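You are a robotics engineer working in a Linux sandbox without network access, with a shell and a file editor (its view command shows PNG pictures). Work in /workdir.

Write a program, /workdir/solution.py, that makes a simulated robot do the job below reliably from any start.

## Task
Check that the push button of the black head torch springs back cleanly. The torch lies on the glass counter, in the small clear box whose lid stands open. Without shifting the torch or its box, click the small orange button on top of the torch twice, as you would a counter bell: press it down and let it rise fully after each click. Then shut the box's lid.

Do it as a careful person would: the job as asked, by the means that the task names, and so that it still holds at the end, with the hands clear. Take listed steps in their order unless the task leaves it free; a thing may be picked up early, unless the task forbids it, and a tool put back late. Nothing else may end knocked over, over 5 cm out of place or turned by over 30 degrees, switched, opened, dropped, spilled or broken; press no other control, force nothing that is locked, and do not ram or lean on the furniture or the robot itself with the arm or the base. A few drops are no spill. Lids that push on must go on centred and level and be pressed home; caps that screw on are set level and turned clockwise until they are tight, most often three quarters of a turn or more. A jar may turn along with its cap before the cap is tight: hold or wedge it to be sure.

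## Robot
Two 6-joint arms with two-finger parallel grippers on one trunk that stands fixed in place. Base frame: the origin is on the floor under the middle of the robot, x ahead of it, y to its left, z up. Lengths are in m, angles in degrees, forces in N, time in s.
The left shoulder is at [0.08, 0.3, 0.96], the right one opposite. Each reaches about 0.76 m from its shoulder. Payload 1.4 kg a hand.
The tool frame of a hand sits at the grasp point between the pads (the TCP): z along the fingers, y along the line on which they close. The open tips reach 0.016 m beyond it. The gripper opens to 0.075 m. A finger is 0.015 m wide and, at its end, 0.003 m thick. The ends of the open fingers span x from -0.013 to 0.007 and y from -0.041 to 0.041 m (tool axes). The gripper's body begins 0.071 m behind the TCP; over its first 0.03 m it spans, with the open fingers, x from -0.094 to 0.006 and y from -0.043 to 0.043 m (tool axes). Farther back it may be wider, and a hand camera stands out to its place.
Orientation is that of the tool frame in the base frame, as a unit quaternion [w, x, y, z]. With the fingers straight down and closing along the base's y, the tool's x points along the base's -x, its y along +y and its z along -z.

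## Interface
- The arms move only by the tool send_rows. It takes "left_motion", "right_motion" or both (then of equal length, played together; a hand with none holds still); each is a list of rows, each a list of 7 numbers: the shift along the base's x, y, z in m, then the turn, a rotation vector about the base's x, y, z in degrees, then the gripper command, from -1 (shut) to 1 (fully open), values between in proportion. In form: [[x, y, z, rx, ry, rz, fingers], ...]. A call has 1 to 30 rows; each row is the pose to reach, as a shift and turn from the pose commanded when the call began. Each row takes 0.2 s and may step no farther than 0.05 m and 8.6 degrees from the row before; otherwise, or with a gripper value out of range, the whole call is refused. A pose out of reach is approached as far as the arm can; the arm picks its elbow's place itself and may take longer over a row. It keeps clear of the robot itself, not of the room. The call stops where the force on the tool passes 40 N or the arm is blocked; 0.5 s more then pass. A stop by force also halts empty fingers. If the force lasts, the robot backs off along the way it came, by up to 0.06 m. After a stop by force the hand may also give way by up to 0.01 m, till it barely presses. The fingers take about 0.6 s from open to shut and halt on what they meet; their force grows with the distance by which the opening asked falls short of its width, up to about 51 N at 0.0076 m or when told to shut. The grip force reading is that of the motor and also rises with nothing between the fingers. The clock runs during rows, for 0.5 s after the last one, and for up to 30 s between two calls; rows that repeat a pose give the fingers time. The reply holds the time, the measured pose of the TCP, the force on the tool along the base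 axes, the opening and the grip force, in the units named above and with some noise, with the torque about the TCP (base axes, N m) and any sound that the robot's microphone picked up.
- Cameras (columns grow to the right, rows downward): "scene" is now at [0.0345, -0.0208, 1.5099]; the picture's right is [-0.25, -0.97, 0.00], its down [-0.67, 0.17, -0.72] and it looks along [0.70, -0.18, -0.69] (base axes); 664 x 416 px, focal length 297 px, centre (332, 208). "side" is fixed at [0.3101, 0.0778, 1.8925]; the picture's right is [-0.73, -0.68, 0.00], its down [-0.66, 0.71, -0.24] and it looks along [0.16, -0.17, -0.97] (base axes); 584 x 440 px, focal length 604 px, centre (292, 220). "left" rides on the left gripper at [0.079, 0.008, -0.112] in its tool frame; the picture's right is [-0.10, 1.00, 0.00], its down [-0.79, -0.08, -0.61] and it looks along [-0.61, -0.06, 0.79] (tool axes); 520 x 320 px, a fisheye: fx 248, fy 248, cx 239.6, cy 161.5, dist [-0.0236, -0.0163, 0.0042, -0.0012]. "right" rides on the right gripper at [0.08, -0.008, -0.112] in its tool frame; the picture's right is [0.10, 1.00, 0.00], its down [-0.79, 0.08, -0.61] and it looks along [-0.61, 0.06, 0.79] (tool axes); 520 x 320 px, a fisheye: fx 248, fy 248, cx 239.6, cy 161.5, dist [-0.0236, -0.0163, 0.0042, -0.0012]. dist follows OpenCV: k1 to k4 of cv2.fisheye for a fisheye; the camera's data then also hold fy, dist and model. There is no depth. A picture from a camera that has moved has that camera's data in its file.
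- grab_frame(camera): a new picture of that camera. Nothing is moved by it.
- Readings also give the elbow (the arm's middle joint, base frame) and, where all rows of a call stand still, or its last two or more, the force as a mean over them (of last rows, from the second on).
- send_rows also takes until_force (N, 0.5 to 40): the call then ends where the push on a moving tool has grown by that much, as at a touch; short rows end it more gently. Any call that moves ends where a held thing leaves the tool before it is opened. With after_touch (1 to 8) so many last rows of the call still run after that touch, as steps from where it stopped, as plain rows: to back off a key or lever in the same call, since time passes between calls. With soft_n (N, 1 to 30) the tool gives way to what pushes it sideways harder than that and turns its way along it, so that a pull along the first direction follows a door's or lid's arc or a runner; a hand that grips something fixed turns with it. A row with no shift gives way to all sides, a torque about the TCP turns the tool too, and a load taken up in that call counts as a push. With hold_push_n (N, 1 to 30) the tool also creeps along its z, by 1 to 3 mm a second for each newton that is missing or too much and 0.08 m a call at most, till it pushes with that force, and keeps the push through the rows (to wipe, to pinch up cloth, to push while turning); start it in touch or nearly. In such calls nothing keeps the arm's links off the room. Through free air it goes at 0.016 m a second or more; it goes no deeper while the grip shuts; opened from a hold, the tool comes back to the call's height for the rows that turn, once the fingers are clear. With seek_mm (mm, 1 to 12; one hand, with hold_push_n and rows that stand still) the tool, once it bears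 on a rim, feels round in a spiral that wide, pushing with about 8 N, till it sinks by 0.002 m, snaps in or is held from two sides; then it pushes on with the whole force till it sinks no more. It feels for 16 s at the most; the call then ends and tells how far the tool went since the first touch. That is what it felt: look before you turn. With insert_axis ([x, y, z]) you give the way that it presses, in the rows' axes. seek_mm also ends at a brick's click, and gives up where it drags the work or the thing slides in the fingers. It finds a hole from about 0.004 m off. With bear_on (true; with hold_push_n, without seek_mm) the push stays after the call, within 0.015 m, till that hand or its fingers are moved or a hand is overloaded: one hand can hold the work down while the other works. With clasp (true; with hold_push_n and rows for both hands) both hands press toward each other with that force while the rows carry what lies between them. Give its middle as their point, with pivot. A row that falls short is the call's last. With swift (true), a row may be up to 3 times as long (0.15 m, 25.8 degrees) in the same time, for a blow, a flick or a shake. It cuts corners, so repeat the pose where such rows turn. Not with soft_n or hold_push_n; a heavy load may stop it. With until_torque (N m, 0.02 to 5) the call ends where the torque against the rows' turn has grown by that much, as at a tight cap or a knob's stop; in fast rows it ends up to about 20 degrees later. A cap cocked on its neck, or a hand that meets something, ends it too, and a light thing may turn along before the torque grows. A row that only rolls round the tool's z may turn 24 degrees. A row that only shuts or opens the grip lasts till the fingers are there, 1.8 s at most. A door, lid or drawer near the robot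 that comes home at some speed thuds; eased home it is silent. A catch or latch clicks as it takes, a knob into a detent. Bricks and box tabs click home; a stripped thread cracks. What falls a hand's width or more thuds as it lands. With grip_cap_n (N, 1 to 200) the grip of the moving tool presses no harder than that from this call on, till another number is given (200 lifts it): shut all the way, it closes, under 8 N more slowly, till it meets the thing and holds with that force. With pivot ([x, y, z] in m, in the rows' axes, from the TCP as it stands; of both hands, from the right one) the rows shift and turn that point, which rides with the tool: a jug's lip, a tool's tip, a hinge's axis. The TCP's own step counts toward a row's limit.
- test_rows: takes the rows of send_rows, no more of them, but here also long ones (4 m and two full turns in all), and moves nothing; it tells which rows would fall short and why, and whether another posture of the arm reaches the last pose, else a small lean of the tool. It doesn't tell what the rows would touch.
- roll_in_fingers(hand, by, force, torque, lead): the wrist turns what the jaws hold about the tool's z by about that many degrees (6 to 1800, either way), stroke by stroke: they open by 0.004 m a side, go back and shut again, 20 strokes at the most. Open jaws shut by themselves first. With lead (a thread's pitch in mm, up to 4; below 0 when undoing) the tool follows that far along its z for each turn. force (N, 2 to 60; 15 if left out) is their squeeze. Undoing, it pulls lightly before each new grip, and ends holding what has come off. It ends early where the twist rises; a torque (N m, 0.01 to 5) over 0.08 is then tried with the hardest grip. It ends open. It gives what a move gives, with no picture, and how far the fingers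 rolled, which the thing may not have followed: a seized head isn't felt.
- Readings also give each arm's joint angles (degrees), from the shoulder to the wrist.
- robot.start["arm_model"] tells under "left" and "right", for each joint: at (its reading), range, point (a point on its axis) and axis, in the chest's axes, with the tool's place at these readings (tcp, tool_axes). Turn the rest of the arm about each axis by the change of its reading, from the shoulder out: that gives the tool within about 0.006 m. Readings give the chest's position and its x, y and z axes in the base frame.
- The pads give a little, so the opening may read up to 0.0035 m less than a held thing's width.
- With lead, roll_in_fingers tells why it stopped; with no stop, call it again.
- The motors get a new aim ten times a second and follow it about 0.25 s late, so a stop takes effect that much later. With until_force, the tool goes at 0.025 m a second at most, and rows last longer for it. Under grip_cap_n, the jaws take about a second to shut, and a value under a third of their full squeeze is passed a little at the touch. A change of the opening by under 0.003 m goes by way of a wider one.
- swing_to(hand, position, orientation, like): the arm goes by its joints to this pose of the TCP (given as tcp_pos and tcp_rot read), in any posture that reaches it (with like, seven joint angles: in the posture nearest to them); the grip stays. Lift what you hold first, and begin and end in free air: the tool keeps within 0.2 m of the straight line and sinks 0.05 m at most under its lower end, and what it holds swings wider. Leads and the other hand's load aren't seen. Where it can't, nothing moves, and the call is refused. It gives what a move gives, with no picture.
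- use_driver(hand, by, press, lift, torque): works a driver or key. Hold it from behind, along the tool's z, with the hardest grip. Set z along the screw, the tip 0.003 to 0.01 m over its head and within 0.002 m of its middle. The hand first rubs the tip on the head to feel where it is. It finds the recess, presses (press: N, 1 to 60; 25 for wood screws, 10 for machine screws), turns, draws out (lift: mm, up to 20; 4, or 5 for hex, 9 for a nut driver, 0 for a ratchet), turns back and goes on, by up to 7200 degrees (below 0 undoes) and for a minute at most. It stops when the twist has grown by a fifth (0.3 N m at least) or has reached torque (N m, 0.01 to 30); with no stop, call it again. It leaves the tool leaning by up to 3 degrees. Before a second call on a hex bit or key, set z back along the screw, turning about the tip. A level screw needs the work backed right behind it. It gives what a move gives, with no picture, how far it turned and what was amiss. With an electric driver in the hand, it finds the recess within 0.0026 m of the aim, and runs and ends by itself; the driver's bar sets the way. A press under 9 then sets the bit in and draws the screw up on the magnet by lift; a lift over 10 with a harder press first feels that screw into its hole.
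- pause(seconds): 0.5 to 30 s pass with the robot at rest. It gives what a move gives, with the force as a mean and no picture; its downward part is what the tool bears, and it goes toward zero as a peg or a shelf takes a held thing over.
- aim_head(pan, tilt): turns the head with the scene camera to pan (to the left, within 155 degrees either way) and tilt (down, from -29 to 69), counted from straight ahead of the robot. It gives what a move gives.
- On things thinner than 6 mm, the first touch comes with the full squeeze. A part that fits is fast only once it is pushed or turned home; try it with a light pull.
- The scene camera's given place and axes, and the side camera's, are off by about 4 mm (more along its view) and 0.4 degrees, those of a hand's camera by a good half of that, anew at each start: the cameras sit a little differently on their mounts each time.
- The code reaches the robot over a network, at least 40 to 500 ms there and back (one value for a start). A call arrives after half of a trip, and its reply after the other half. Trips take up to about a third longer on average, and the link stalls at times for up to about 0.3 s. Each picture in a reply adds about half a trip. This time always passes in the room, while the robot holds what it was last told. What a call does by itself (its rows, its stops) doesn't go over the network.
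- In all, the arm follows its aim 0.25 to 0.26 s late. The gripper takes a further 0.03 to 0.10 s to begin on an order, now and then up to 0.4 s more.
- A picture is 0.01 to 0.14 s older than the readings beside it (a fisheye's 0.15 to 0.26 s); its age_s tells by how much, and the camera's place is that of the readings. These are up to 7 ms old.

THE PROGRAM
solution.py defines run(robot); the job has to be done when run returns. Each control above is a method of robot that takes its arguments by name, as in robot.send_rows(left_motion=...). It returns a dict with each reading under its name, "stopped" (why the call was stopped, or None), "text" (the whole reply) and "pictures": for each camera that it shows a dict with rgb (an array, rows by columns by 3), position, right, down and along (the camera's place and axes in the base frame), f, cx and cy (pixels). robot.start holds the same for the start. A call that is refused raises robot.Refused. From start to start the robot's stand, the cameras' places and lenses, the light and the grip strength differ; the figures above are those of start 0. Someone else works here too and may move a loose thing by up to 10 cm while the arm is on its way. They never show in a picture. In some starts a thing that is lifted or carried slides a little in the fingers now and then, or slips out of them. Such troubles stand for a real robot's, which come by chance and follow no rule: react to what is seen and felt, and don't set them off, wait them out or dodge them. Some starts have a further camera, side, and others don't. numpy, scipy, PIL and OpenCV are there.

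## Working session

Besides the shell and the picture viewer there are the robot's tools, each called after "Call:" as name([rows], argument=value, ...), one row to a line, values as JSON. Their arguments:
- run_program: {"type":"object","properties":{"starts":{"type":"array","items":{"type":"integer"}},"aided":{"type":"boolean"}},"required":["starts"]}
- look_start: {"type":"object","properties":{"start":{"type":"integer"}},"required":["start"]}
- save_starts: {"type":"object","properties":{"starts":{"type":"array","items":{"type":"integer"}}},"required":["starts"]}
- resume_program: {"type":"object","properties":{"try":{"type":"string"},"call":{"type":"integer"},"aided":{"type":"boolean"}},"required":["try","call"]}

Start 0 reads:
clock: 0.0
left_tcp_pos: [0.3023, 0.3025, 0.8925]
left_tcp_rot: [-0.007, 0.001, 1.0, 0.004]
left_contact_force: [1.2, -0.7, 0.4]
left_moment: [0.05, 0.01, -0.01]
left_grip_width: 0.0752
left_grip_force: 0.1
left_joint angles: [-0.2, 7.4, 0.0, 117.2, 56.2, 90.4, -0.3]
left_elbow: [0.1117, 0.2996, 1.22]
right_tcp_pos: [0.2996, -0.2431, 0.8843]
right_tcp_rot: [0.001, 0.0, 1.0, 0.006]
right_contact_force: [0.1, 0.0, 0.5]
right_moment: [0.03, -0.03, 0.01]
right_grip_width: 0.0749
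right_grip_force: 0.1
right_joint angles: [11.0, 7.7, 0.0, 118.7, 53.4, 89.3, 10.9]
right_elbow: [0.1152, -0.2881, 1.2237]
chest position: [-0.0001, 0.0, 0.9601]
chest axes: [[1.0, 0.0, 0.0], [0.0, 1.0, 0.0], [0.0, 0.0, 1.0]]
head pan, tilt: [-14.5, 43.8]
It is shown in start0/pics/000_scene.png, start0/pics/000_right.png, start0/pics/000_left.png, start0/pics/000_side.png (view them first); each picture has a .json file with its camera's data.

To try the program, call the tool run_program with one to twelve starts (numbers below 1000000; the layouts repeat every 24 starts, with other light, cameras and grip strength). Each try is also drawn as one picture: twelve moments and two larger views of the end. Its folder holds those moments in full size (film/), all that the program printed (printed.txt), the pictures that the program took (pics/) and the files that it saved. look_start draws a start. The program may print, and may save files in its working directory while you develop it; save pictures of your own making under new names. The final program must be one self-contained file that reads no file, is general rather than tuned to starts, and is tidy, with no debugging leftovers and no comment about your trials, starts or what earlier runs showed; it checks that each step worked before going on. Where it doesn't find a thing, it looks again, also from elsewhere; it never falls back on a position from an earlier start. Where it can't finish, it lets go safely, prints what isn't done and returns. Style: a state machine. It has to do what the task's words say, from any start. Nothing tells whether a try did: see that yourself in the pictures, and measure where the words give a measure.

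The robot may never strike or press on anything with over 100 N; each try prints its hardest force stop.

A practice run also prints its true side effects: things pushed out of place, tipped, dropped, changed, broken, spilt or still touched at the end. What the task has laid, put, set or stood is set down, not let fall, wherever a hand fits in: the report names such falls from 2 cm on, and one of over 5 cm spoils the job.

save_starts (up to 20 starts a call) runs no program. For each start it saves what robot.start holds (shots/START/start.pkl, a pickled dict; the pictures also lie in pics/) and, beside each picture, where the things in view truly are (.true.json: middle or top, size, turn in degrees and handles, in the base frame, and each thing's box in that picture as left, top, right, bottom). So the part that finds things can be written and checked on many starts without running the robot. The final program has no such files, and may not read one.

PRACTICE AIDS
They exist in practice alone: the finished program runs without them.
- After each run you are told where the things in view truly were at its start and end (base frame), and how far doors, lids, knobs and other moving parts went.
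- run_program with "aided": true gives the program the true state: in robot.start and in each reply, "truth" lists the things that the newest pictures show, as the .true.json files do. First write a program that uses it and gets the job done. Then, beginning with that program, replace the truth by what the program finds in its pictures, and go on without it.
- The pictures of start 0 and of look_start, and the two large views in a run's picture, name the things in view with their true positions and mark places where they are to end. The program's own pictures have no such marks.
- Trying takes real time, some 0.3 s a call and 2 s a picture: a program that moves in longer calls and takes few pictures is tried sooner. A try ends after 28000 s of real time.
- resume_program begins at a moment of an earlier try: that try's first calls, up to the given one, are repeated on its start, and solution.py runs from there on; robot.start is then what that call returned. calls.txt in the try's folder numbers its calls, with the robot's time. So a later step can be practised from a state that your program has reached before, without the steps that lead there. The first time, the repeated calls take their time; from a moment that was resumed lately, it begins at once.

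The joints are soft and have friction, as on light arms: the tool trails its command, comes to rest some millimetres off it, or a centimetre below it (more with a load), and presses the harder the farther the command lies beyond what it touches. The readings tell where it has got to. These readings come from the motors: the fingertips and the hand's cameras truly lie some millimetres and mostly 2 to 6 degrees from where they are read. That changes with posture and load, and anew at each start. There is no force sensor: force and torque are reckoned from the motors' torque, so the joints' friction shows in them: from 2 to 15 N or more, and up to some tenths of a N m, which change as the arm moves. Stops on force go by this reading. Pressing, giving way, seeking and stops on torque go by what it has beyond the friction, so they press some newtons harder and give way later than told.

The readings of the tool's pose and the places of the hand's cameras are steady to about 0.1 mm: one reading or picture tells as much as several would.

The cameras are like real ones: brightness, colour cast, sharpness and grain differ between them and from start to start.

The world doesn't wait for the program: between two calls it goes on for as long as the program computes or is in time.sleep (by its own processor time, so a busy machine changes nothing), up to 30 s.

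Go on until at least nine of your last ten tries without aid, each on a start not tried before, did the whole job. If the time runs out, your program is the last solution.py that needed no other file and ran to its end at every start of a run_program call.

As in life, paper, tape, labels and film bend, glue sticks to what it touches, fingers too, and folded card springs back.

```bash
cd /workdir; ls -laR . | head -50; cat start0/pics/*.json
```

```text
.:
total 16
drwxr-xr-x  4 agent agent 4096 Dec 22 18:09 .
drwxr-xr-x 22 root  root  4096 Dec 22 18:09 ..
drwxr-xr-x  2 agent agent 4096 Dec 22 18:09 pics
drwxr-xr-x  3 agent agent 4096 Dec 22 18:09 start0

./pics:
total 8
drwxr-xr-x 2 agent agent 4096 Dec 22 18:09 .
drwxr-xr-x 4 agent agent 4096 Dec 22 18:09 ..

./start0:
total 12
drwxr-xr-x 3 agent agent 4096 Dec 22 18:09 .
drwxr-xr-x 4 agent agent 4096 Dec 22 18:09 ..
drwxr-xr-x 2 agent agent 4096 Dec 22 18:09 pics

./start0/pics:
total 1276
drwxr-xr-x 2 agent agent   4096 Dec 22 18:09 .
drwxr-xr-x 3 agent agent   4096 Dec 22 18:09 ..
-rw-r--r-- 1 agent agent    276 Jan  1  1970 000_left.json
-rw-r--r-- 1 agent agent 226916 Jan  1  1970 000_left.png
-rw-r--r-- 1 agent agent    276 Jan  1  1970 000_right.json
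-rw-r--r-- 1 agent agent 216328 Jan  1  1970 000_right.png
-rw-r--r-- 1 agent agent    200 Jan  1  1970 000_scene.json
-rw-r--r-- 1 agent agent 437947 Jan  1  1970 000_scene.png
-rw-r--r-- 1 agent agent    198 Jan  1  1970 000_side.json
-rw-r--r-- 1 agent agent 393537 Jan  1  1970 000_side.png
{"position": [0.2242, 0.3091, 1.0056], "right": [0.099, 0.9951, 0.0069], "down": [0.7963, -0.0834, 0.5992], "along": [0.5968, -0.0538, -0.8005], "f": 248.0, "cx": 239.6, "cy": 161.5, "fy": 248.0, "dist": [-0.0236, -0.0163, 0.0042, -0.0012], "model": "fisheye", "age_s": 0.185}{"position": [0.2192, -0.2517, 0.9966], "right": [-0.0979, 0.9951, 0.0134], "down": [0.7862, 0.0691, 0.614], "along": [0.6101, 0.0707, -0.7891], "f": 248.0, "cx": 239.6, "cy": 161.5, "fy": 248.0, "dist": [-0.0236, -0.0163, 0.0042, -0.0012], "model": "fisheye", "age_s": 0.175}{"position": [0.0345, -0.0208, 1.5099], "right": [-0.2505, -0.9681, 0.0], "down": [-0.6701, 0.1734, -0.7217], "along": [0.6987, -0.1808, -0.6922], "f": 297.0, "cx": 332.0, "cy": 208.0, "age_s": 0.112}{"position": [0.3101, 0.0778, 1.8925], "right": [-0.733, -0.6803, 0.0], "down": [-0.6607, 0.7119, -0.2379], "along": [0.1619, -0.1744, -0.9713], "f": 604.4, "cx": 292.0, "cy": 220.0, "age_s": 0.115}
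```

View /workdir/start0/pics/000_scene.png

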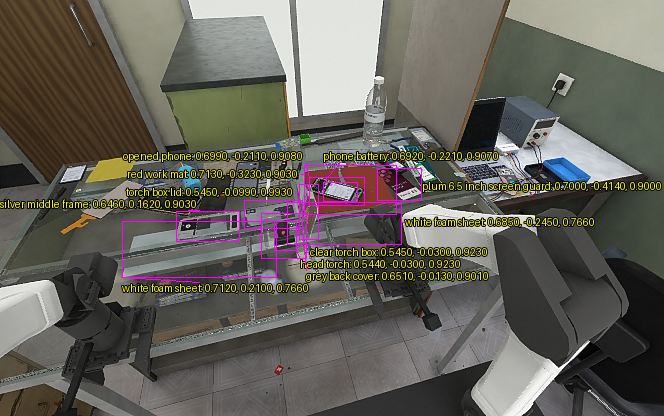

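View /workdir/start0/pics/000_right.png

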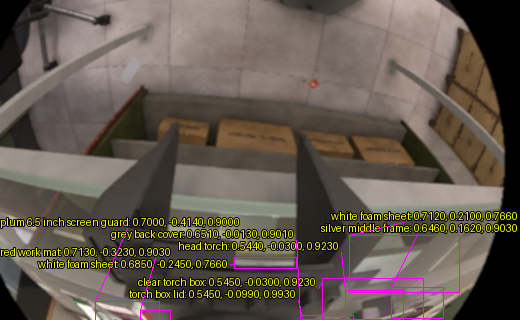

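View /workdir/start0/pics/000_left.png

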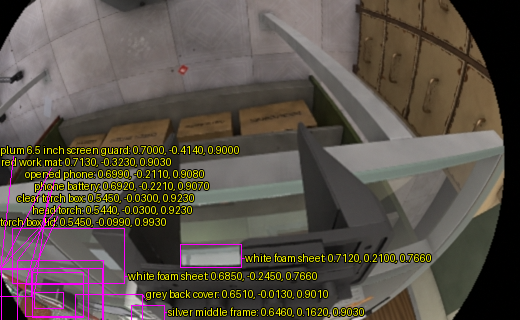

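View /workdir/start0/pics/000_side.png

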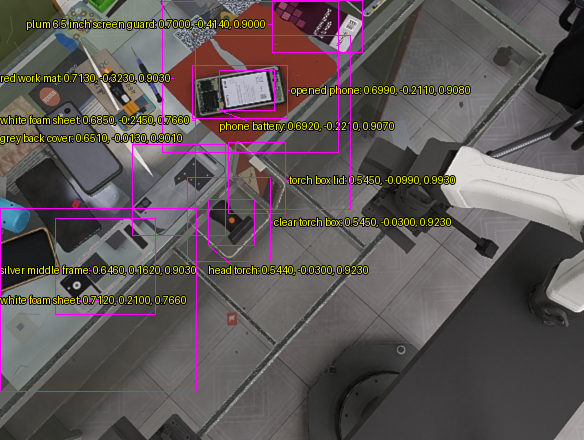

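Call:
save_starts(starts=[0,1,2,3,4,5,6,7,8,9,10,11,12,13,14,15,16,17,18,19])

```text
shots/0: start.pkl, pics/000_scene.true.json, pics/000_right.true.json, pics/000_left.true.json, pics/000_side.true.json
shots/1: start.pkl, pics/000_scene.true.json, pics/000_right.true.json, pics/000_left.true.json, pics/000_side.true.json
shots/2: start.pkl, pics/000_scene.true.json, pics/000_right.true.json, pics/000_left.true.json, pics/000_side.true.json
shots/3: start.pkl, pics/000_scene.true.json, pics/000_right.true.json, pics/000_left.true.json, pics/000_side.true.json
shots/4: start.pkl, pics/000_scene.true.json, pics/000_right.true.json, pics/000_left.true.json, pics/000_side.true.json
shots/5: start.pkl, pics/000_scene.true.json, pics/000_right.true.json, pics/000_left.true.json, pics/000_side.true.json
shots/6: start.pkl, pics/000_scene.true.json, pics/000_right.true.json, pics/000_left.true.json, pics/000_side.true.json
shots/7: start.pkl, pics/000_scene.true.json, pics/000_right.true.json, pics/000_left.true.json, pics/000_side.true.json
shots/8: start.pkl, pics/000_scene.true.json, pics/000_right.true.json, pics/000_left.true.json, pics/000_side.true.json
shots/9: start.pkl, pics/000_scene.true.json, pics/000_right.true.json, pics/000_left.true.json, pics/000_side.true.json
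shots/10: start.pkl, pics/000_scene.true.json, pics/000_right.true.json, pics/000_left.true.json, pics/000_side.true.json
shots/11: start.pkl, pics/000_scene.true.json, pics/000_right.true.json, pics/000_left.true.json, pics/000_side.true.json
shots/12: start.pkl, pics/000_scene.true.json, pics/000_right.true.json, pics/000_left.true.json, pics/000_side.true.json
shots/13: start.pkl, pics/000_scene.true.json, pics/000_right.true.json, pics/000_left.true.json, pics/000_side.true.json
shots/14: start.pkl, pics/000_scene.true.json, pics/000_right.true.json, pics/000_left.true.json, pics/000_side.true.json
shots/15: start.pkl, pics/000_scene.true.json, pics/000_right.true.json, pics/000_left.true.json, pics/000_side.true.json
shots/16: start.pkl, pics/000_scene.true.json, pics/000_right.true.json, pics/000_left.true.json, pics/000_side.true.json
shots/17: start.pkl, pics/000_scene.true.json, pics/000_right.true.json, pics/000_left.true.json, pics/000_side.true.json
shots/18: start.pkl, pics/000_scene.true.json, pics/000_right.true.json, pics/000_left.true.json, pics/000_side.true.json
shots/19: start.pkl, pics/000_scene.true.json, pics/000_right.true.json, pics/000_left.true.json, pics/000_side.true.json
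```

```bash
cd /workdir; ls -R shots | head -40; nproc; free -g; python3 -V; python3 -c "import cv2, scipy, numpy; print(cv2.__version__, scipy.__version__, numpy.__version__)"; pip list 2>/dev/null | head -50
```

```text
shots:
0
1
10
11
12
13
14
15
16
17
18
19
2
3
4
5
6
7
8
9

shots/0:
pics
start.pkl

shots/0/pics:
000_left.json
000_left.png
000_left.true.json
000_right.json
000_right.png
000_right.true.json
000_scene.json
000_scene.png
000_scene.true.json
000_side.json
000_side.png
000_side.true.json

2
               total        used        free      shared  buff/cache   available
Mem:               3           0           3           0           0           3
Swap:              0           0           0
Python 3.13.15
4.12.0 1.16.1 2.3.5
```

Call:
save_starts(starts=[20,21,22,23,24,25,26,27,28,29,30,31,32,33,34,35,36,37,38,39])

```text
shots/20: start.pkl, pics/000_scene.true.json, pics/000_right.true.json, pics/000_left.true.json, pics/000_side.true.json
shots/21: start.pkl, pics/000_scene.true.json, pics/000_right.true.json, pics/000_left.true.json, pics/000_side.true.json
shots/22: start.pkl, pics/000_scene.true.json, pics/000_right.true.json, pics/000_left.true.json, pics/000_side.true.json
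shots/23: start.pkl, pics/000_scene.true.json, pics/000_right.true.json, pics/000_left.true.json, pics/000_side.true.json
shots/24: start.pkl, pics/000_scene.true.json, pics/000_right.true.json, pics/000_left.true.json, pics/000_side.true.json
shots/25: start.pkl, pics/000_scene.true.json, pics/000_right.true.json, pics/000_left.true.json, pics/000_side.true.json
shots/26: start.pkl, pics/000_scene.true.json, pics/000_right.true.json, pics/000_left.true.json, pics/000_side.true.json
shots/27: start.pkl, pics/000_scene.true.json, pics/000_right.true.json, pics/000_left.true.json, pics/000_side.true.json
shots/28: start.pkl, pics/000_scene.true.json, pics/000_right.true.json, pics/000_left.true.json, pics/000_side.true.json
shots/29: start.pkl, pics/000_scene.true.json, pics/000_right.true.json, pics/000_left.true.json, pics/000_side.true.json
shots/30: start.pkl, pics/000_scene.true.json, pics/000_right.true.json, pics/000_left.true.json, pics/000_side.true.json
shots/31: start.pkl, pics/000_scene.true.json, pics/000_right.true.json, pics/000_left.true.json, pics/000_side.true.json
shots/32: start.pkl, pics/000_scene.true.json, pics/000_right.true.json, pics/000_left.true.json, pics/000_side.true.json
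shots/33: start.pkl, pics/000_scene.true.json, pics/000_right.true.json, pics/000_left.true.json, pics/000_side.true.json
shots/34: start.pkl, pics/000_scene.true.json, pics/000_right.true.json, pics/000_left.true.json, pics/000_side.true.json
shots/35: start.pkl, pics/000_scene.true.json, pics/000_right.true.json, pics/000_left.true.json, pics/000_side.true.json
shots/36: start.pkl, pics/000_scene.true.json, pics/000_right.true.json, pics/000_left.true.json, pics/000_side.true.json
shots/37: start.pkl, pics/000_scene.true.json, pics/000_right.true.json, pics/000_left.true.json, pics/000_side.true.json
shots/38: start.pkl, pics/000_scene.true.json, pics/000_right.true.json, pics/000_left.true.json, pics/000_side.true.json
shots/39: start.pkl, pics/000_scene.true.json, pics/000_right.true.json, pics/000_left.true.json, pics/000_side.true.json
```

```bash
cd /workdir; cat shots/0/pics/000_scene.true.json; echo; python3 -c "
import pickle
d=pickle.load(open('shots/0/start.pkl','rb'))
for k,v in d.items():
    if k=='pictures':
        for c,p in v.items(): print(c,{a:(b if a!='rgb' else b.shape) for a,b in p.items()})
    else: print(k,repr(v))
"
```

```text
{"time_s": 0.0, "things": [{"name": "torch box lid", "centre": [0.545, -0.099, 0.993], "handles": [[0.545, -0.107, 1.044]], "moves": "turns", "axis": [1.0, 0.0, 0.0], "pivot": [0.545, -0.079, 0.946], "now": 105.0, "shut_open": [0.0, 105.0], "box": [299, 184, 318, 239]}, {"name": "head torch", "centre": [0.544, -0.03, 0.923], "size": [0.05, 0.063, 0.038], "yaw": -90.0, "tilt": 1, "foot_top_z": [0.903, 0.942], "box": [274, 221, 296, 250]}, {"name": "clear torch box", "centre": [0.545, -0.03, 0.923], "size": [0.098, 0.1, 0.046], "yaw": -90.0, "tilt": 0, "foot_top_z": [0.9, 0.946], "box": [261, 213, 306, 258]}, {"name": "silver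 middle frame", "centre": [0.646, 0.162, 0.903], "size": [0.077, 0.161, 0.006], "yaw": -2.0, "tilt": 0, "foot_top_z": [0.9, 0.905], "box": [176, 211, 239, 241]}, {"name": "phone battery", "centre": [0.692, -0.221, 0.907], "size": [0.062, 0.088, 0.004], "yaw": -36.0, "tilt": 0, "foot_top_z": [0.904, 0.909], "box": [323, 182, 357, 201]}, {"name": "white foam sheet", "centre": [0.685, -0.245, 0.766], "size": [0.44, 0.1, 0.003], "yaw": -90.0, "tilt": 0, "foot_top_z": [0.765, 0.768], "box": [287, 202, 401, 244]}, {"name": "opened phone", "centre": [0.699, -0.211, 0.908], "size": [0.074, 0.161, 0.012], "yaw": -36.0, "tilt": 0, "foot_top_z": [0.902, 0.915], "box": [309, 177, 364, 205]}, {"name": "red work mat", "top": [0.713, -0.323, 0.903], "size": [0.09, 0.14], "yaw": -90.0, "box": [304, 165, 396, 214]}, {"name": "grey back cover", "centre": [0.651, -0.013, 0.901], "size": [0.074, 0.161, 0.003], "yaw": -179.0, "tilt": 180, "foot_top_z": [0.899, 0.903], "box": [244, 200, 302, 228]}, {"name": "plum 6.5 inch screen guard", "centre": [0.7, -0.414, 0.9], "size": [0.073, 0.16, 0.001], "yaw": -77.0, "tilt": 0, "foot_top_z": [0.9, 0.901], "box": [377, 168, 421, 200]}, {"name": "white foam sheet", "centre": [0.712, 0.21, 0.766], "size": [0.45, 0.155, 0.003], "yaw": -90.0, "tilt": 0, "foot_top_z": [0.765, 0.768], "box": [122, 221, 276, 277]}]}
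stopped None
text 'clock: 0.0\nleft_tcp_pos: [0.3023, 0.3025, 0.8925]\nleft_tcp_rot: [-0.007, 0.001, 1.0, 0.004]\nleft_contact_force: [1.2, -0.7, 0.4]\nleft_moment: [0.05, 0.01, -0.01]\nleft_grip_width: 0.0752\nleft_grip_force: 0.1\nleft_joint angles: [-0.2, 7.4, 0.0, 117.2, 56.2, 90.4, -0.3]\nleft_elbow: [0.1117, 0.2996, 1.22]\nright_tcp_pos: [0.2996, -0.2431, 0.8843]\nright_tcp_rot: [0.001, 0.0, 1.0, 0.006]\nright_contact_force: [0.1, 0.0, 0.5]\nright_moment: [0.03, -0.03, 0.01]\nright_grip_width: 0.0749\nright_grip_force: 0.1\nright_joint angles: [11.0, 7.7, 0.0, 118.7, 53.4, 89.3, 10.9]\nright_elbow: [0.1152, -0.2881, 1.2237]\nchest position: [-0.0001, 0.0, 0.9601]\nchest axes: [[1.0, 0.0, 0.0], [0.0, 1.0, 0.0], [0.0, 0.0, 1.0]]\nhead pan, tilt: [-14.5, 43.8]'
clock 0.0
left_tcp_pos [0.3023, 0.3025, 0.8925]
left_tcp_rot [-0.007, 0.001, 1.0, 0.004]
left_contact_force [1.2, -0.7, 0.4]
left_moment [0.05, 0.01, -0.01]
left_grip_width 0.0752
left_grip_force 0.1
left_joint angles [-0.2, 7.4, 0.0, 117.2, 56.2, 90.4, -0.3]
left_elbow [0.1117, 0.2996, 1.22]
right_tcp_pos [0.2996, -0.2431, 0.8843]
right_tcp_rot [0.001, 0.0, 1.0, 0.006]
right_contact_force [0.1, 0.0, 0.5]
right_moment [0.03, -0.03, 0.01]
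right_grip_width 0.0749
right_grip_force 0.1
right_joint angles [11.0, 7.7, 0.0, 118.7, 53.4, 89.3, 10.9]
right_elbow [0.1152, -0.2881, 1.2237]
chest position [-0.0001, 0.0, 0.9601]
chest axes [[1.0, 0.0, 0.0], [0.0, 1.0, 0.0], [0.0, 0.0, 1.0]]
head pan, tilt [-14.5, 43.8]
scene {'position': array([ 0.0345, -0.0208,  1.5099]), 'right': array([-0.2505, -0.9681,  0.    ]), 'down': array([-0.6701,  0.1734, -0.7217]), 'along': array([ 0.6987, -0.1808, -0.6922]), 'f': 297.0, 'cx': 332.0, 'cy': 208.0, 'age_s': 0.112, 'rgb': (416, 664, 3)}
right {'position': array([ 0.2192, -0.2517,  0.9966]), 'right': array([-0.0979,  0.9951,  0.0134]), 'down': array([0.7862, 0.0691, 0.614 ]), 'along': array([ 0.6101,  0.0707, -0.7891]), 'f': 248.0, 'cx': 239.6, 'cy': 161.5, 'fy': 248.0, 'dist': array([-0.0236, -0.0163,  0.0042, -0.0012]), 'model': 'fisheye', 'age_s': 0.175, 'rgb': (320, 520, 3)}
left {'position': array([0.2242, 0.3091, 1.0056]), 'right': array([0.099 , 0.9951, 0.0069]), 'down': array([ 0.7963, -0.0834,  0.5992]), 'along': array([ 0.5968, -0.0538, -0.8005]), 'f': 248.0, 'cx': 239.6, 'cy': 161.5, 'fy': 248.0, 'dist': array([-0.0236, -0.0163,  0.0042, -0.0012]), 'model': 'fisheye', 'age_s': 0.185, 'rgb': (320, 520, 3)}
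side {'position': array([0.3101, 0.0778, 1.8925]), 'right': array([-0.733 , -0.6803,  0.    ]), 'down': array([-0.6607,  0.7119, -0.2379]), 'along': array([ 0.1619, -0.1744, -0.9713]), 'f': 604.4, 'cx': 292.0, 'cy': 220.0, 'age_s': 0.115, 'rgb': (440, 584, 3)}
arm_model {'left': {'at': [-0.24, 7.41, 0.0, 117.18, 56.23, 90.44, -0.32], 'range': [[-148.0, 173.0], [-88.0, 118.0], [0.0, 0.0], [2.0, 175.0], [-88.0, 88.0], [2.0, 178.0], [-118.0, 118.0]], 'point': [[0.06, 0.3, -0.0409], [0.08, 0.3001, 0.0], [0.08, 0.3001, 0.0], [0.114, 0.3002, 0.2618], [0.3498, 0.3012, 0.1721], [0.3882, 0.3014, 0.0976], [0.3482, 0.3015, 0.0628]], 'axis': [[0.0, 0.0, -1.0], [-0.0042, 1.0, 0.0], [0.0, 0.0, 0.0], [-0.0042, 1.0, 0.0], [-0.0042, 1.0, 0.0], [0.9999, 0.0042, -0.0143], [0.0143, -0.0076, 0.9999]], 'slides': [False, False, False, False, False, False, False], 'tcp': [0.3024, 0.3025, -0.0675], 'tool_axes': [[-0.9999, 0.0014, 0.0143], [0.0016, 1.0, 0.0076], [-0.0143, 0.0076, -0.9999]]}, 'right': {'at': [10.98, 7.67, 0.0, 118.66, 53.42, 89.33, 10.94], 'range': [[-148.0, 173.0], [-88.0, 118.0], [0.0, 0.0], [2.0, 175.0], [-88.0, 88.0], [2.0, 178.0], [-118.0, 118.0]], 'point': [[0.06, -0.3, -0.0409], [0.0796, -0.2962, 0.0], [0.0796, -0.2962, 0.0], [0.1142, -0.2895, 0.2616], [0.3429, -0.2451, 0.1648], [0.382, -0.2376, 0.091], [0.3433, -0.2446, 0.0556]], 'axis': [[0.0, 0.0, 1.0], [-0.1904, 0.9817, 0.0], [0.0, 0.0, 0.0], [-0.1904, 0.9817, 0.0], [-0.1904, 0.9817, 0.0], [-0.9817, -0.1904, -0.0045], [0.0022, 0.0124, -0.9999]], 'slides': [False, False, False, False, False, False, False], 'tcp': [0.2996, -0.243, -0.0755], 'tool_axes': [[-1.0, -0.0006, -0.0022], [-0.0006, 0.9999, 0.0124], [0.0022, 0.0124, -0.9999]]}}
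```

```bash
cd /workdir; cat > summ.py <<'E'
import json,pickle,sys,glob,os
for s in sorted(int(x) for x in os.listdir('shots')):
    d=pickle.load(open(f'shots/{s}/start.pkl','rb'))
    t=json.load(open(f'shots/{s}/pics/000_scene.true.json'))['things']
    g={x['name']:x for x in t}
    l=g.get('torch box lid');h=g.get('head torch');b=g.get('clear torch box')
    print(s,list(d['pictures']), 'head',d['head pan, tilt'],'f',d['pictures']['scene']['f'],d['pictures']['scene']['rgb'].shape, d['pictures']['scene']['position'], 'chest',d['chest position'])
    print('   box',b['centre'],b['size'],b['yaw'],'torch',h['centre'],h['size'],h['yaw'],h['foot_top_z'])
    print('   lid',l['pivot'],l['axis'],l['now'],l['shut_open'],l['handles'], d['left_tcp_pos'],d['right_tcp_pos'])
E
python3 summ.py
```

```text
0 ['scene', 'right', 'left', 'side'] head [-14.5, 43.8] f 297.0 (416, 664, 3) [ 0.0345 -0.0208  1.5099] chest [-0.0001, 0.0, 0.9601]
   box [0.545, -0.03, 0.923] [0.098, 0.1, 0.046] -90.0 torch [0.544, -0.03, 0.923] [0.05, 0.063, 0.038] -90.0 [0.903, 0.942]
   lid [0.545, -0.079, 0.946] [1.0, 0.0, 0.0] 105.0 [0.0, 105.0] [[0.545, -0.107, 1.044]] [0.3023, 0.3025, 0.8925] [0.2996, -0.2431, 0.8843]
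1 ['scene', 'right', 'left', 'side'] head [-15.8, 43.0] f 274.9 (416, 664, 3) [ 0.0346 -0.0228  1.511 ] chest [0.0001, 0.0, 0.96]
   box [0.595, 0.02, 0.923] [0.098, 0.1, 0.046] -90.0 torch [0.594, 0.02, 0.923] [0.05, 0.063, 0.038] -90.0 [0.903, 0.942]
   lid [0.595, -0.029, 0.946] [1.0, 0.0, 0.0] 105.0 [0.0, 105.0] [[0.595, -0.057, 1.044]] [0.3078, 0.2995, 0.8844] [0.3071, -0.3, 0.8841]
2 ['scene', 'right', 'left', 'side'] head [-9.6, 48.7] f 249.9 (416, 664, 3) [ 0.0319 -0.0132  1.503 ] chest [-0.0, 0.0001, 0.9598]
   box [0.545, 0.02, 0.923] [0.098, 0.1, 0.046] -90.0 torch [0.544, 0.02, 0.923] [0.05, 0.063, 0.038] -90.0 [0.903, 0.942]
   lid [0.545, -0.029, 0.946] [1.0, 0.0, 0.0] 105.0 [0.0, 105.0] [[0.545, -0.057, 1.044]] [0.2998, 0.2443, 0.8849] [0.2991, -0.2463, 0.8842]
3 ['scene', 'right', 'left', 'side'] head [18.1, 45.6] f 250.7 (416, 664, 3) [0.0316 0.0254 1.5073] chest [0.0003, 0.0001, 0.96]
   box [0.545, -0.03, 0.923] [0.098, 0.1, 0.046] -90.0 torch [0.544, -0.03, 0.923] [0.05, 0.063, 0.038] -90.0 [0.903, 0.942]
   lid [0.545, -0.079, 0.946] [1.0, 0.0, 0.0] 105.0 [0.0, 105.0] [[0.545, -0.107, 1.044]] [0.3, 0.2441, 0.886] [0.2973, -0.2467, 0.8847]
4 ['scene', 'right', 'left', 'side'] head [2.1, 43.5] f 282.2 (416, 664, 3) [0.0373 0.003  1.5103] chest [0.0002, 0.0, 0.9598]
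   box [0.595, 0.02, 0.923] [0.098, 0.1, 0.046] -90.0 torch [0.594, 0.02, 0.923] [0.05, 0.063, 0.038] -90.0 [0.903, 0.942]
   lid [0.595, -0.029, 0.946] [1.0, 0.0, 0.0] 105.0 [0.0, 105.0] [[0.595, -0.057, 1.044]] [0.305, 0.3002, 0.884] [0.3031, -0.3009, 0.8846]
5 ['scene', 'right', 'left', 'side'] head [-12.5, 43.6] f 318.6 (416, 664, 3) [ 0.0354 -0.0181  1.5102] chest [-0.0001, -0.0, 0.9599]
   box [0.545, 0.02, 0.923] [0.098, 0.1, 0.046] -90.0 torch [0.544, 0.02, 0.923] [0.05, 0.063, 0.038] -90.0 [0.903, 0.942]
   lid [0.545, -0.029, 0.946] [1.0, 0.0, 0.0] 105.0 [0.0, 105.0] [[0.545, -0.057, 1.044]] [0.2985, 0.2463, 0.8843] [0.2996, -0.244, 0.8841]
6 ['scene', 'right', 'left', 'side'] head [8.1, 54.4] f 261.1 (416, 664, 3) [0.0266 0.0103 1.4953] chest [-0.0001, 0.0001, 0.96]
   box [0.595, 0.02, 0.923] [0.098, 0.1, 0.046] -90.0 torch [0.594, 0.02, 0.923] [0.05, 0.063, 0.038] -90.0 [0.903, 0.942]
   lid [0.595, -0.029, 0.946] [1.0, 0.0, 0.0] 105.0 [0.0, 105.0] [[0.595, -0.057, 1.044]] [0.3028, 0.2978, 0.8886] [0.3056, -0.2981, 0.8844]
7 ['scene', 'right', 'left', 'side'] head [-2.1, 44.6] f 313.8 (416, 664, 3) [ 0.0365 -0.003   1.5087] chest [0.0002, -0.0001, 0.9599]
   box [0.545, 0.02, 0.923] [0.098, 0.1, 0.046] -90.0 torch [0.544, 0.02, 0.923] [0.05, 0.063, 0.038] -90.0 [0.903, 0.942]
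   lid [0.545, -0.029, 0.946] [1.0, 0.0, 0.0] 105.0 [0.0, 105.0] [[0.545, -0.057, 1.044]] [0.2996, 0.2442, 0.8845] [0.2991, -0.2462, 0.8842]
8 ['scene', 'right', 'left', 'side'] head [19.1, 52.8] f 316.1 (416, 664, 3) [0.025  0.0246 1.4975] chest [-0.0, 0.0, 0.9598]
   box [0.595, 0.02, 0.923] [0.098, 0.1, 0.046] -90.0 torch [0.594, 0.02, 0.923] [0.05, 0.063, 0.038] -90.0 [0.903, 0.942]
   lid [0.595, -0.029, 0.946] [1.0, 0.0, 0.0] 105.0 [0.0, 105.0] [[0.595, -0.057, 1.044]] [0.3061, 0.3006, 0.8854] [0.306, -0.2979, 0.8848]
9 ['scene', 'right', 'left', 'side'] head [-1.5, 37.9] f 274.0 (416, 664, 3) [ 0.0413 -0.0023  1.5187] chest [-0.0001, -0.0002, 0.9601]
   box [0.495, 0.07, 0.923] [0.098, 0.1, 0.046] -90.0 torch [0.494, 0.07, 0.923] [0.05, 0.063, 0.038] -90.0 [0.903, 0.942]
   lid [0.495, 0.021, 0.946] [1.0, 0.0, 0.0] 105.0 [0.0, 105.0] [[0.495, -0.007, 1.044]] [0.3056, 0.2974, 1.0326] [0.2374, -0.4621, 1.0342]
10 ['scene', 'right', 'left', 'side'] head [-16.7, 34.5] f 288.5 (416, 664, 3) [ 0.0396 -0.0257  1.524 ] chest [-0.0001, 0.0, 0.96]
   box [0.595, 0.02, 0.923] [0.098, 0.1, 0.046] -90.0 torch [0.594, 0.02, 0.923] [0.05, 0.063, 0.038] -90.0 [0.903, 0.942]
   lid [0.595, -0.029, 0.946] [1.0, 0.0, 0.0] 105.0 [0.0, 105.0] [[0.595, -0.057, 1.044]] [0.3084, 0.3025, 0.8852] [0.3064, -0.3001, 0.8844]
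11 ['scene', 'right', 'left', 'side'] head [2.3, 50.9] f 283.0 (416, 664, 3) [0.0309 0.0031 1.4999] chest [0.0001, -0.0002, 0.96]
   box [0.545, 0.02, 0.923] [0.098, 0.1, 0.046] -90.0 torch [0.544, 0.02, 0.923] [0.05, 0.063, 0.038] -90.0 [0.903, 0.942]
   lid [0.545, -0.029, 0.946] [1.0, 0.0, 0.0] 105.0 [0.0, 105.0] [[0.545, -0.057, 1.044]] [0.2938, 0.2453, 0.8887] [0.3004, -0.2437, 0.8844]
12 ['scene', 'right', 'left', 'side'] head [-5.9, 43.8] f 262.9 (416, 664, 3) [ 0.0368 -0.0086  1.51  ] chest [0.0, -0.0, 0.96]
   box [0.495, 0.07, 0.923] [0.098, 0.1, 0.046] -90.0 torch [0.494, 0.07, 0.923] [0.05, 0.063, 0.038] -90.0 [0.903, 0.942]
   lid [0.495, 0.021, 0.946] [1.0, 0.0, 0.0] 105.0 [0.0, 105.0] [[0.495, -0.007, 1.044]] [0.3055, 0.3023, 1.0331] [0.2382, -0.4613, 1.0343]
13 ['scene', 'right', 'left', 'side'] head [-10.4, 43.2] f 345.2 (416, 664, 3) [ 0.0362 -0.0151  1.5107] chest [0.0, -0.0001, 0.9599]
   box [0.495, 0.02, 0.923] [0.098, 0.1, 0.046] -90.0 torch [0.494, 0.02, 0.923] [0.05, 0.063, 0.038] -90.0 [0.903, 0.942]
   lid [0.495, -0.029, 0.946] [1.0, 0.0, 0.0] 105.0 [0.0, 105.0] [[0.495, -0.057, 1.044]] [0.3055, 0.2977, 1.0331] [0.2382, -0.4604, 1.0341]
14 ['scene', 'right', 'left', 'side'] head [-0.3, 54.5] f 250.4 (416, 664, 3) [ 2.7300e-02 -4.0000e-04  1.4953e+00] chest [0.0, 0.0, 0.96]
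   box [0.545, 0.02, 0.923] [0.098, 0.1, 0.046] -90.0 torch [0.544, 0.02, 0.923] [0.05, 0.063, 0.038] -90.0 [0.903, 0.942]
   lid [0.545, -0.029, 0.946] [1.0, 0.0, 0.0] 105.0 [0.0, 105.0] [[0.545, -0.057, 1.044]] [0.2992, 0.2467, 0.8849] [0.2987, -0.2443, 0.8842]
15 ['scene', 'right', 'left', 'side'] head [-5.1, 54.0] f 284.0 (416, 664, 3) [ 0.0276 -0.0066  1.4958] chest [-0.0002, 0.0001, 0.9598]
   box [0.545, 0.02, 0.923] [0.098, 0.1, 0.046] -90.0 torch [0.544, 0.02, 0.923] [0.05, 0.063, 0.038] -90.0 [0.903, 0.942]
   lid [0.545, -0.029, 0.946] [1.0, 0.0, 0.0] 105.0 [0.0, 105.0] [[0.545, -0.057, 1.044]] [0.2982, 0.244, 0.8879] [0.299, -0.2462, 0.8841]
16 ['scene', 'right', 'left', 'side'] head [-19.4, 56.1] f 319.0 (416, 664, 3) [ 0.0215 -0.0238  1.4932] chest [0.0, -0.0, 0.96]
   box [0.495, -0.03, 0.923] [0.098, 0.1, 0.046] -90.0 torch [0.494, -0.03, 0.923] [0.05, 0.063, 0.038] -90.0 [0.903, 0.942]
   lid [0.495, -0.079, 0.946] [1.0, 0.0, 0.0] 105.0 [0.0, 105.0] [[0.495, -0.107, 1.044]] [0.3048, 0.3025, 1.0334] [0.2385, -0.4608, 1.0342]
17 ['scene', 'right', 'left', 'side'] head [-17.9, 48.6] f 281.7 (416, 664, 3) [ 0.0293 -0.0244  1.5031] chest [0.0002, -0.0001, 0.9599]
   box [0.495, 0.02, 0.923] [0.098, 0.1, 0.046] -90.0 torch [0.494, 0.02, 0.923] [0.05, 0.063, 0.038] -90.0 [0.903, 0.942]
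   lid [0.495, -0.029, 0.946] [1.0, 0.0, 0.0] 105.0 [0.0, 105.0] [[0.495, -0.057, 1.044]] [0.3082, 0.3024, 1.0307] [0.2371, -0.4625, 1.0343]
18 ['scene', 'right', 'left', 'side'] head [0.3, 53.6] f 277.1 (416, 664, 3) [2.8300e-02 4.0000e-04 1.4964e+00] chest [-0.0001, -0.0, 0.96]
   box [0.545, 0.02, 0.923] [0.098, 0.1, 0.046] -90.0 torch [0.544, 0.02, 0.923] [0.05, 0.063, 0.038] -90.0 [0.903, 0.942]
   lid [0.545, -0.029, 0.946] [1.0, 0.0, 0.0] 105.0 [0.0, 105.0] [[0.545, -0.057, 1.044]] [0.2998, 0.2434, 0.8858] [0.3, -0.246, 0.8842]
19 ['scene', 'right', 'left', 'side'] head [11.9, 48.9] f 332.0 (416, 664, 3) [0.0311 0.0162 1.5027] chest [-0.0002, -0.0001, 0.96]
   box [0.545, 0.02, 0.923] [0.098, 0.1, 0.046] -90.0 torch [0.544, 0.02, 0.923] [0.05, 0.063, 0.038] -90.0 [0.903, 0.942]
   lid [0.545, -0.029, 0.946] [1.0, 0.0, 0.0] 105.0 [0.0, 105.0] [[0.545, -0.057, 1.044]] [0.2995, 0.2438, 0.885] [0.2995, -0.2461, 0.8844]
20 ['scene', 'right', 'left', 'side'] head [12.6, 45.3] f 258.6 (416, 664, 3) [0.034  0.018  1.5077] chest [0.0, -0.0, 0.9599]
   box [0.545, 0.02, 0.923] [0.098, 0.1, 0.046] -90.0 torch [0.544, 0.02, 0.923] [0.05, 0.063, 0.038] -90.0 [0.903, 0.942]
   lid [0.545, -0.029, 0.946] [1.0, 0.0, 0.0] 105.0 [0.0, 105.0] [[0.545, -0.057, 1.044]] [0.2986, 0.2437, 0.8875] [0.3009, -0.2456, 0.8864]
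21 ['scene', 'right', 'left', 'side'] head [0.0, 46.3] f 251.6 (416, 664, 3) [ 0.0351 -0.      1.5063] chest [0.0001, 0.0001, 0.96]
   box [0.495, 0.02, 0.923] [0.098, 0.1, 0.046] -90.0 torch [0.494, 0.02, 0.923] [0.05, 0.063, 0.038] -90.0 [0.903, 0.942]
   lid [0.495, -0.029, 0.946] [1.0, 0.0, 0.0] 105.0 [0.0, 105.0] [[0.495, -0.057, 1.044]] [0.3053, 0.3025, 1.0334] [0.2406, -0.4632, 1.0345]
22 ['scene', 'right', 'left', 'side'] head [16.3, 60.7] f 254.6 (416, 664, 3) [0.0178 0.0186 1.4877] chest [-0.0001, 0.0001, 0.96]
   box [0.495, 0.02, 0.923] [0.098, 0.1, 0.046] -90.0 torch [0.494, 0.02, 0.923] [0.05, 0.063, 0.038] -90.0 [0.903, 0.942]
   lid [0.495, -0.029, 0.946] [1.0, 0.0, 0.0] 105.0 [0.0, 105.0] [[0.495, -0.057, 1.044]] [0.3075, 0.3022, 1.0308] [0.2364, -0.4627, 1.0343]
23 ['scene', 'right', 'left', 'side'] head [7.3, 40.9] f 260.5 (416, 664, 3) [0.0386 0.0109 1.5142] chest [-0.0, 0.0001, 0.9602]
   box [0.495, 0.02, 0.923] [0.098, 0.1, 0.046] -90.0 torch [0.494, 0.02, 0.923] [0.05, 0.063, 0.038] -90.0 [0.903, 0.942]
   lid [0.495, -0.029, 0.946] [1.0, 0.0, 0.0] 105.0 [0.0, 105.0] [[0.495, -0.057, 1.044]] [0.3067, 0.3003, 1.033] [0.2375, -0.4615, 1.0342]
24 ['scene', 'right', 'left', 'side'] head [-23.9, 42.7] f 338.5 (416, 664, 3) [ 0.0308 -0.0341  1.5115] chest [0.0, 0.0002, 0.9601]
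   box [0.545, -0.03, 0.923] [0.098, 0.1, 0.046] -90.0 torch [0.544, -0.03, 0.923] [0.05, 0.063, 0.038] -90.0 [0.903, 0.942]
   lid [0.545, -0.079, 0.946] [1.0, 0.0, 0.0] 105.0 [0.0, 105.0] [[0.545, -0.107, 1.044]] [0.3025, 0.3023, 0.8923] [0.2993, -0.2432, 0.8846]
25 ['scene', 'right', 'left', 'side'] head [-13.8, 34.0] f 310.1 (416, 664, 3) [ 0.041  -0.0214  1.5247] chest [0.0001, 0.0002, 0.9601]
   box [0.595, 0.02, 0.923] [0.098, 0.1, 0.046] -90.0 torch [0.594, 0.02, 0.923] [0.05, 0.063, 0.038] -90.0 [0.903, 0.942]
   lid [0.595, -0.029, 0.946] [1.0, 0.0, 0.0] 105.0 [0.0, 105.0] [[0.595, -0.057, 1.044]] [0.308, 0.2981, 0.885] [0.3069, -0.2979, 0.8846]
26 ['scene', 'right', 'left', 'side'] head [-18.3, 52.5] f 330.5 (416, 664, 3) [ 0.0256 -0.0237  1.4978] chest [-0.0001, -0.0002, 0.96]
   box [0.545, 0.02, 0.923] [0.098, 0.1, 0.046] -90.0 torch [0.544, 0.02, 0.923] [0.05, 0.063, 0.038] -90.0 [0.903, 0.942]
   lid [0.545, -0.029, 0.946] [1.0, 0.0, 0.0] 105.0 [0.0, 105.0] [[0.545, -0.057, 1.044]] [0.2996, 0.2442, 0.8848] [0.2989, -0.2463, 0.8841]
27 ['scene', 'right', 'left', 'side'] head [0.8, 50.2] f 270.9 (416, 664, 3) [3.1500e-02 1.1000e-03 1.5009e+00] chest [-0.0001, 0.0, 0.9601]
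   box [0.545, -0.03, 0.923] [0.098, 0.1, 0.046] -90.0 torch [0.544, -0.03, 0.923] [0.05, 0.063, 0.038] -90.0 [0.903, 0.942]
   lid [0.545, -0.079, 0.946] [1.0, 0.0, 0.0] 105.0 [0.0, 105.0] [[0.545, -0.107, 1.044]] [0.2999, 0.2461, 0.8847] [0.2964, -0.2448, 0.8844]
28 ['scene', 'right', 'left', 'side'] head [7.3, 36.5] f 335.1 (416, 664, 3) [0.0415 0.0112 1.5208] chest [0.0001, 0.0, 0.96]
   box [0.595, 0.02, 0.923] [0.098, 0.1, 0.046] -90.0 torch [0.594, 0.02, 0.923] [0.05, 0.063, 0.038] -90.0 [0.903, 0.942]
   lid [0.595, -0.029, 0.946] [1.0, 0.0, 0.0] 105.0 [0.0, 105.0] [[0.595, -0.057, 1.044]] [0.3054, 0.3029, 0.8845] [0.3031, -0.3023, 0.8846]
29 ['scene', 'right', 'left', 'side'] head [1.9, 40.1] f 278.8 (416, 664, 3) [0.0399 0.0029 1.5154] chest [0.0, -0.0001, 0.9599]
   box [0.545, 0.02, 0.923] [0.098, 0.1, 0.046] -90.0 torch [0.544, 0.02, 0.923] [0.05, 0.063, 0.038] -90.0 [0.903, 0.942]
   lid [0.545, -0.029, 0.946] [1.0, 0.0, 0.0] 105.0 [0.0, 105.0] [[0.545, -0.057, 1.044]] [0.299, 0.246, 0.8844] [0.2994, -0.2461, 0.8841]
30 ['scene', 'right', 'left', 'side'] head [17.0, 42.6] f 308.4 (416, 664, 3) [0.0344 0.0246 1.5116] chest [0.0002, 0.0002, 0.96]
   box [0.595, 0.02, 0.923] [0.098, 0.1, 0.046] -90.0 torch [0.594, 0.02, 0.923] [0.05, 0.063, 0.038] -90.0 [0.903, 0.942]
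   lid [0.595, -0.029, 0.946] [1.0, 0.0, 0.0] 105.0 [0.0, 105.0] [[0.595, -0.057, 1.044]] [0.3027, 0.3003, 0.8887] [0.3055, -0.2981, 0.8843]
31 ['scene', 'right', 'left', 'side'] head [-3.0, 35.5] f 298.7 (416, 664, 3) [ 0.0427 -0.0047  1.5223] chest [0.0001, 0.0, 0.9602]
   box [0.545, 0.02, 0.923] [0.098, 0.1, 0.046] -90.0 torch [0.544, 0.02, 0.923] [0.05, 0.063, 0.038] -90.0 [0.903, 0.942]
   lid [0.545, -0.029, 0.946] [1.0, 0.0, 0.0] 105.0 [0.0, 105.0] [[0.545, -0.057, 1.044]] [0.2993, 0.2453, 0.8843] [0.2989, -0.2444, 0.8843]
32 ['scene', 'right', 'left', 'side'] head [14.0, 41.3] f 338.6 (416, 664, 3) [0.0365 0.0205 1.5136] chest [0.0, -0.0, 0.96]
   box [0.595, 0.02, 0.923] [0.098, 0.1, 0.046] -90.0 torch [0.594, 0.02, 0.923] [0.05, 0.063, 0.038] -90.0 [0.903, 0.942]
   lid [0.595, -0.029, 0.946] [1.0, 0.0, 0.0] 105.0 [0.0, 105.0] [[0.595, -0.057, 1.044]] [0.3065, 0.3019, 0.8854] [0.3062, -0.2997, 0.8846]
33 ['scene', 'right', 'left', 'side'] head [-5.6, 48.2] f 316.1 (416, 664, 3) [ 0.033  -0.0078  1.5036] chest [-0.0, 0.0001, 0.9599]
   box [0.495, 0.07, 0.923] [0.098, 0.1, 0.046] -90.0 torch [0.494, 0.07, 0.923] [0.05, 0.063, 0.038] -90.0 [0.903, 0.942]
   lid [0.495, 0.021, 0.946] [1.0, 0.0, 0.0] 105.0 [0.0, 105.0] [[0.495, -0.007, 1.044]] [0.3054, 0.2976, 1.0326] [0.2382, -0.4613, 1.034]
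34 ['scene', 'right', 'left', 'side'] head [17.7, 47.9] f 302.1 (416, 664, 3) [0.03   0.0242 1.5041] chest [-0.0001, 0.0, 0.9599]
   box [0.595, 0.02, 0.923] [0.098, 0.1, 0.046] -90.0 torch [0.594, 0.02, 0.923] [0.05, 0.063, 0.038] -90.0 [0.903, 0.942]
   lid [0.595, -0.029, 0.946] [1.0, 0.0, 0.0] 105.0 [0.0, 105.0] [[0.595, -0.057, 1.044]] [0.308, 0.3026, 0.8851] [0.3065, -0.3005, 0.8842]
35 ['scene', 'right', 'left', 'side'] head [-17.6, 51.5] f 253.2 (416, 664, 3) [ 0.0269 -0.023   1.4992] chest [0.0001, -0.0001, 0.96]
   box [0.545, 0.02, 0.923] [0.098, 0.1, 0.046] -90.0 torch [0.544, 0.02, 0.923] [0.05, 0.063, 0.038] -90.0 [0.903, 0.942]
   lid [0.545, -0.029, 0.946] [1.0, 0.0, 0.0] 105.0 [0.0, 105.0] [[0.545, -0.057, 1.044]] [0.2962, 0.2458, 0.8888] [0.2993, -0.2419, 0.8843]
36 ['scene', 'right', 'left', 'side'] head [18.3, 39.8] f 311.3 (416, 664, 3) [0.0357 0.027  1.5158] chest [0.0002, 0.0001, 0.9599]
   box [0.495, 0.07, 0.923] [0.098, 0.1, 0.046] -90.0 torch [0.494, 0.07, 0.923] [0.05, 0.063, 0.038] -90.0 [0.903, 0.942]
   lid [0.495, 0.021, 0.946] [1.0, 0.0, 0.0] 105.0 [0.0, 105.0] [[0.495, -0.007, 1.044]] [0.3057, 0.3024, 1.033] [0.2377, -0.4616, 1.0344]
37 ['scene', 'right', 'left', 'side'] head [9.0, 51.3] f 261.4 (416, 664, 3) [0.0296 0.012  1.4995] chest [0.0001, 0.0001, 0.9601]
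   box [0.495, 0.02, 0.923] [0.098, 0.1, 0.046] -90.0 torch [0.494, 0.02, 0.923] [0.05, 0.063, 0.038] -90.0 [0.903, 0.942]
   lid [0.495, -0.029, 0.946] [1.0, 0.0, 0.0] 105.0 [0.0, 105.0] [[0.495, -0.057, 1.044]] [0.3073, 0.3016, 1.031] [0.2383, -0.4606, 1.0342]
38 ['scene', 'right', 'left', 'side'] head [-21.0, 54.3] f 292.6 (416, 664, 3) [ 0.0227 -0.0263  1.4955] chest [-0.0, -0.0001, 0.9599]
   box [0.545, 0.02, 0.923] [0.098, 0.1, 0.046] -90.0 torch [0.544, 0.02, 0.923] [0.05, 0.063, 0.038] -90.0 [0.903, 0.942]
   lid [0.545, -0.029, 0.946] [1.0, 0.0, 0.0] 105.0 [0.0, 105.0] [[0.545, -0.057, 1.044]] [0.2994, 0.2465, 0.8849] [0.296, -0.2448, 0.8844]
39 ['scene', 'right', 'left', 'side'] head [-1.1, 34.4] f 278.6 (416, 664, 3) [ 0.0434 -0.0018  1.524 ] chest [-0.0001, 0.0001, 0.96]
   box [0.545, 0.02, 0.923] [0.098, 0.1, 0.046] -90.0 torch [0.544, 0.02, 0.923] [0.05, 0.063, 0.038] -90.0 [0.903, 0.942]
   lid [0.545, -0.029, 0.946] [1.0, 0.0, 0.0] 105.0 [0.0, 105.0] [[0.545, -0.057, 1.044]] [0.2963, 0.2469, 0.8868] [0.2992, -0.2445, 0.8843]
```

```bash
cd /workdir; mkdir -p v; cat > crop.py <<'E'
import json,pickle,sys,numpy as np,cv2
def tile(ims,n):
    h=max(i.shape[0] for i in ims);w=max(i.shape[1] for i in ims)
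    R=(len(ims)+n-1)//n
    out=np.zeros((R*h,n*w,3),np.uint8)
    for k,i in enumerate(ims): out[k//n*h:k//n*h+i.shape[0],k%n*w:k%n*w+i.shape[1]]=i
    return out
if __name__=='__main__':
  for cam,r,sc in (('scene',45,4),('side',90,2)):
    ims=[]
    for s in range(12):
        im=cv2.imread(f'shots/{s}/pics/000_{cam}.png')
        t={x['name']:x for x in json.load(open(f'shots/{s}/pics/000_{cam}.true.json'))['things']}
        if 'head torch' not in t: ims.append(np.zeros((10,10,3),np.uint8));continue
        b=t['head torch']['box'];c=((b[0]+b[2])/2,(b[1]+b[3])/2)
        p=cv2.getRectSubPix(im,(2*r,2*r),(int(c[0])+.5,int(c[1])+.5))
        ims.append(cv2.resize(p,None,fx=sc,fy=sc,interpolation=cv2.INTER_CUBIC))
    cv2.imwrite(f'v/{cam}.png',tile(ims,4))
E
python3 crop.py; python3 -c "
import cv2
im=cv2.imread('shots/0/pics/000_scene.png'); cv2.imwrite('v/a.png',cv2.resize(im,None,fx=2,fy=2,interpolation=cv2.INTER_CUBIC))"
```

```text
(no output)
```

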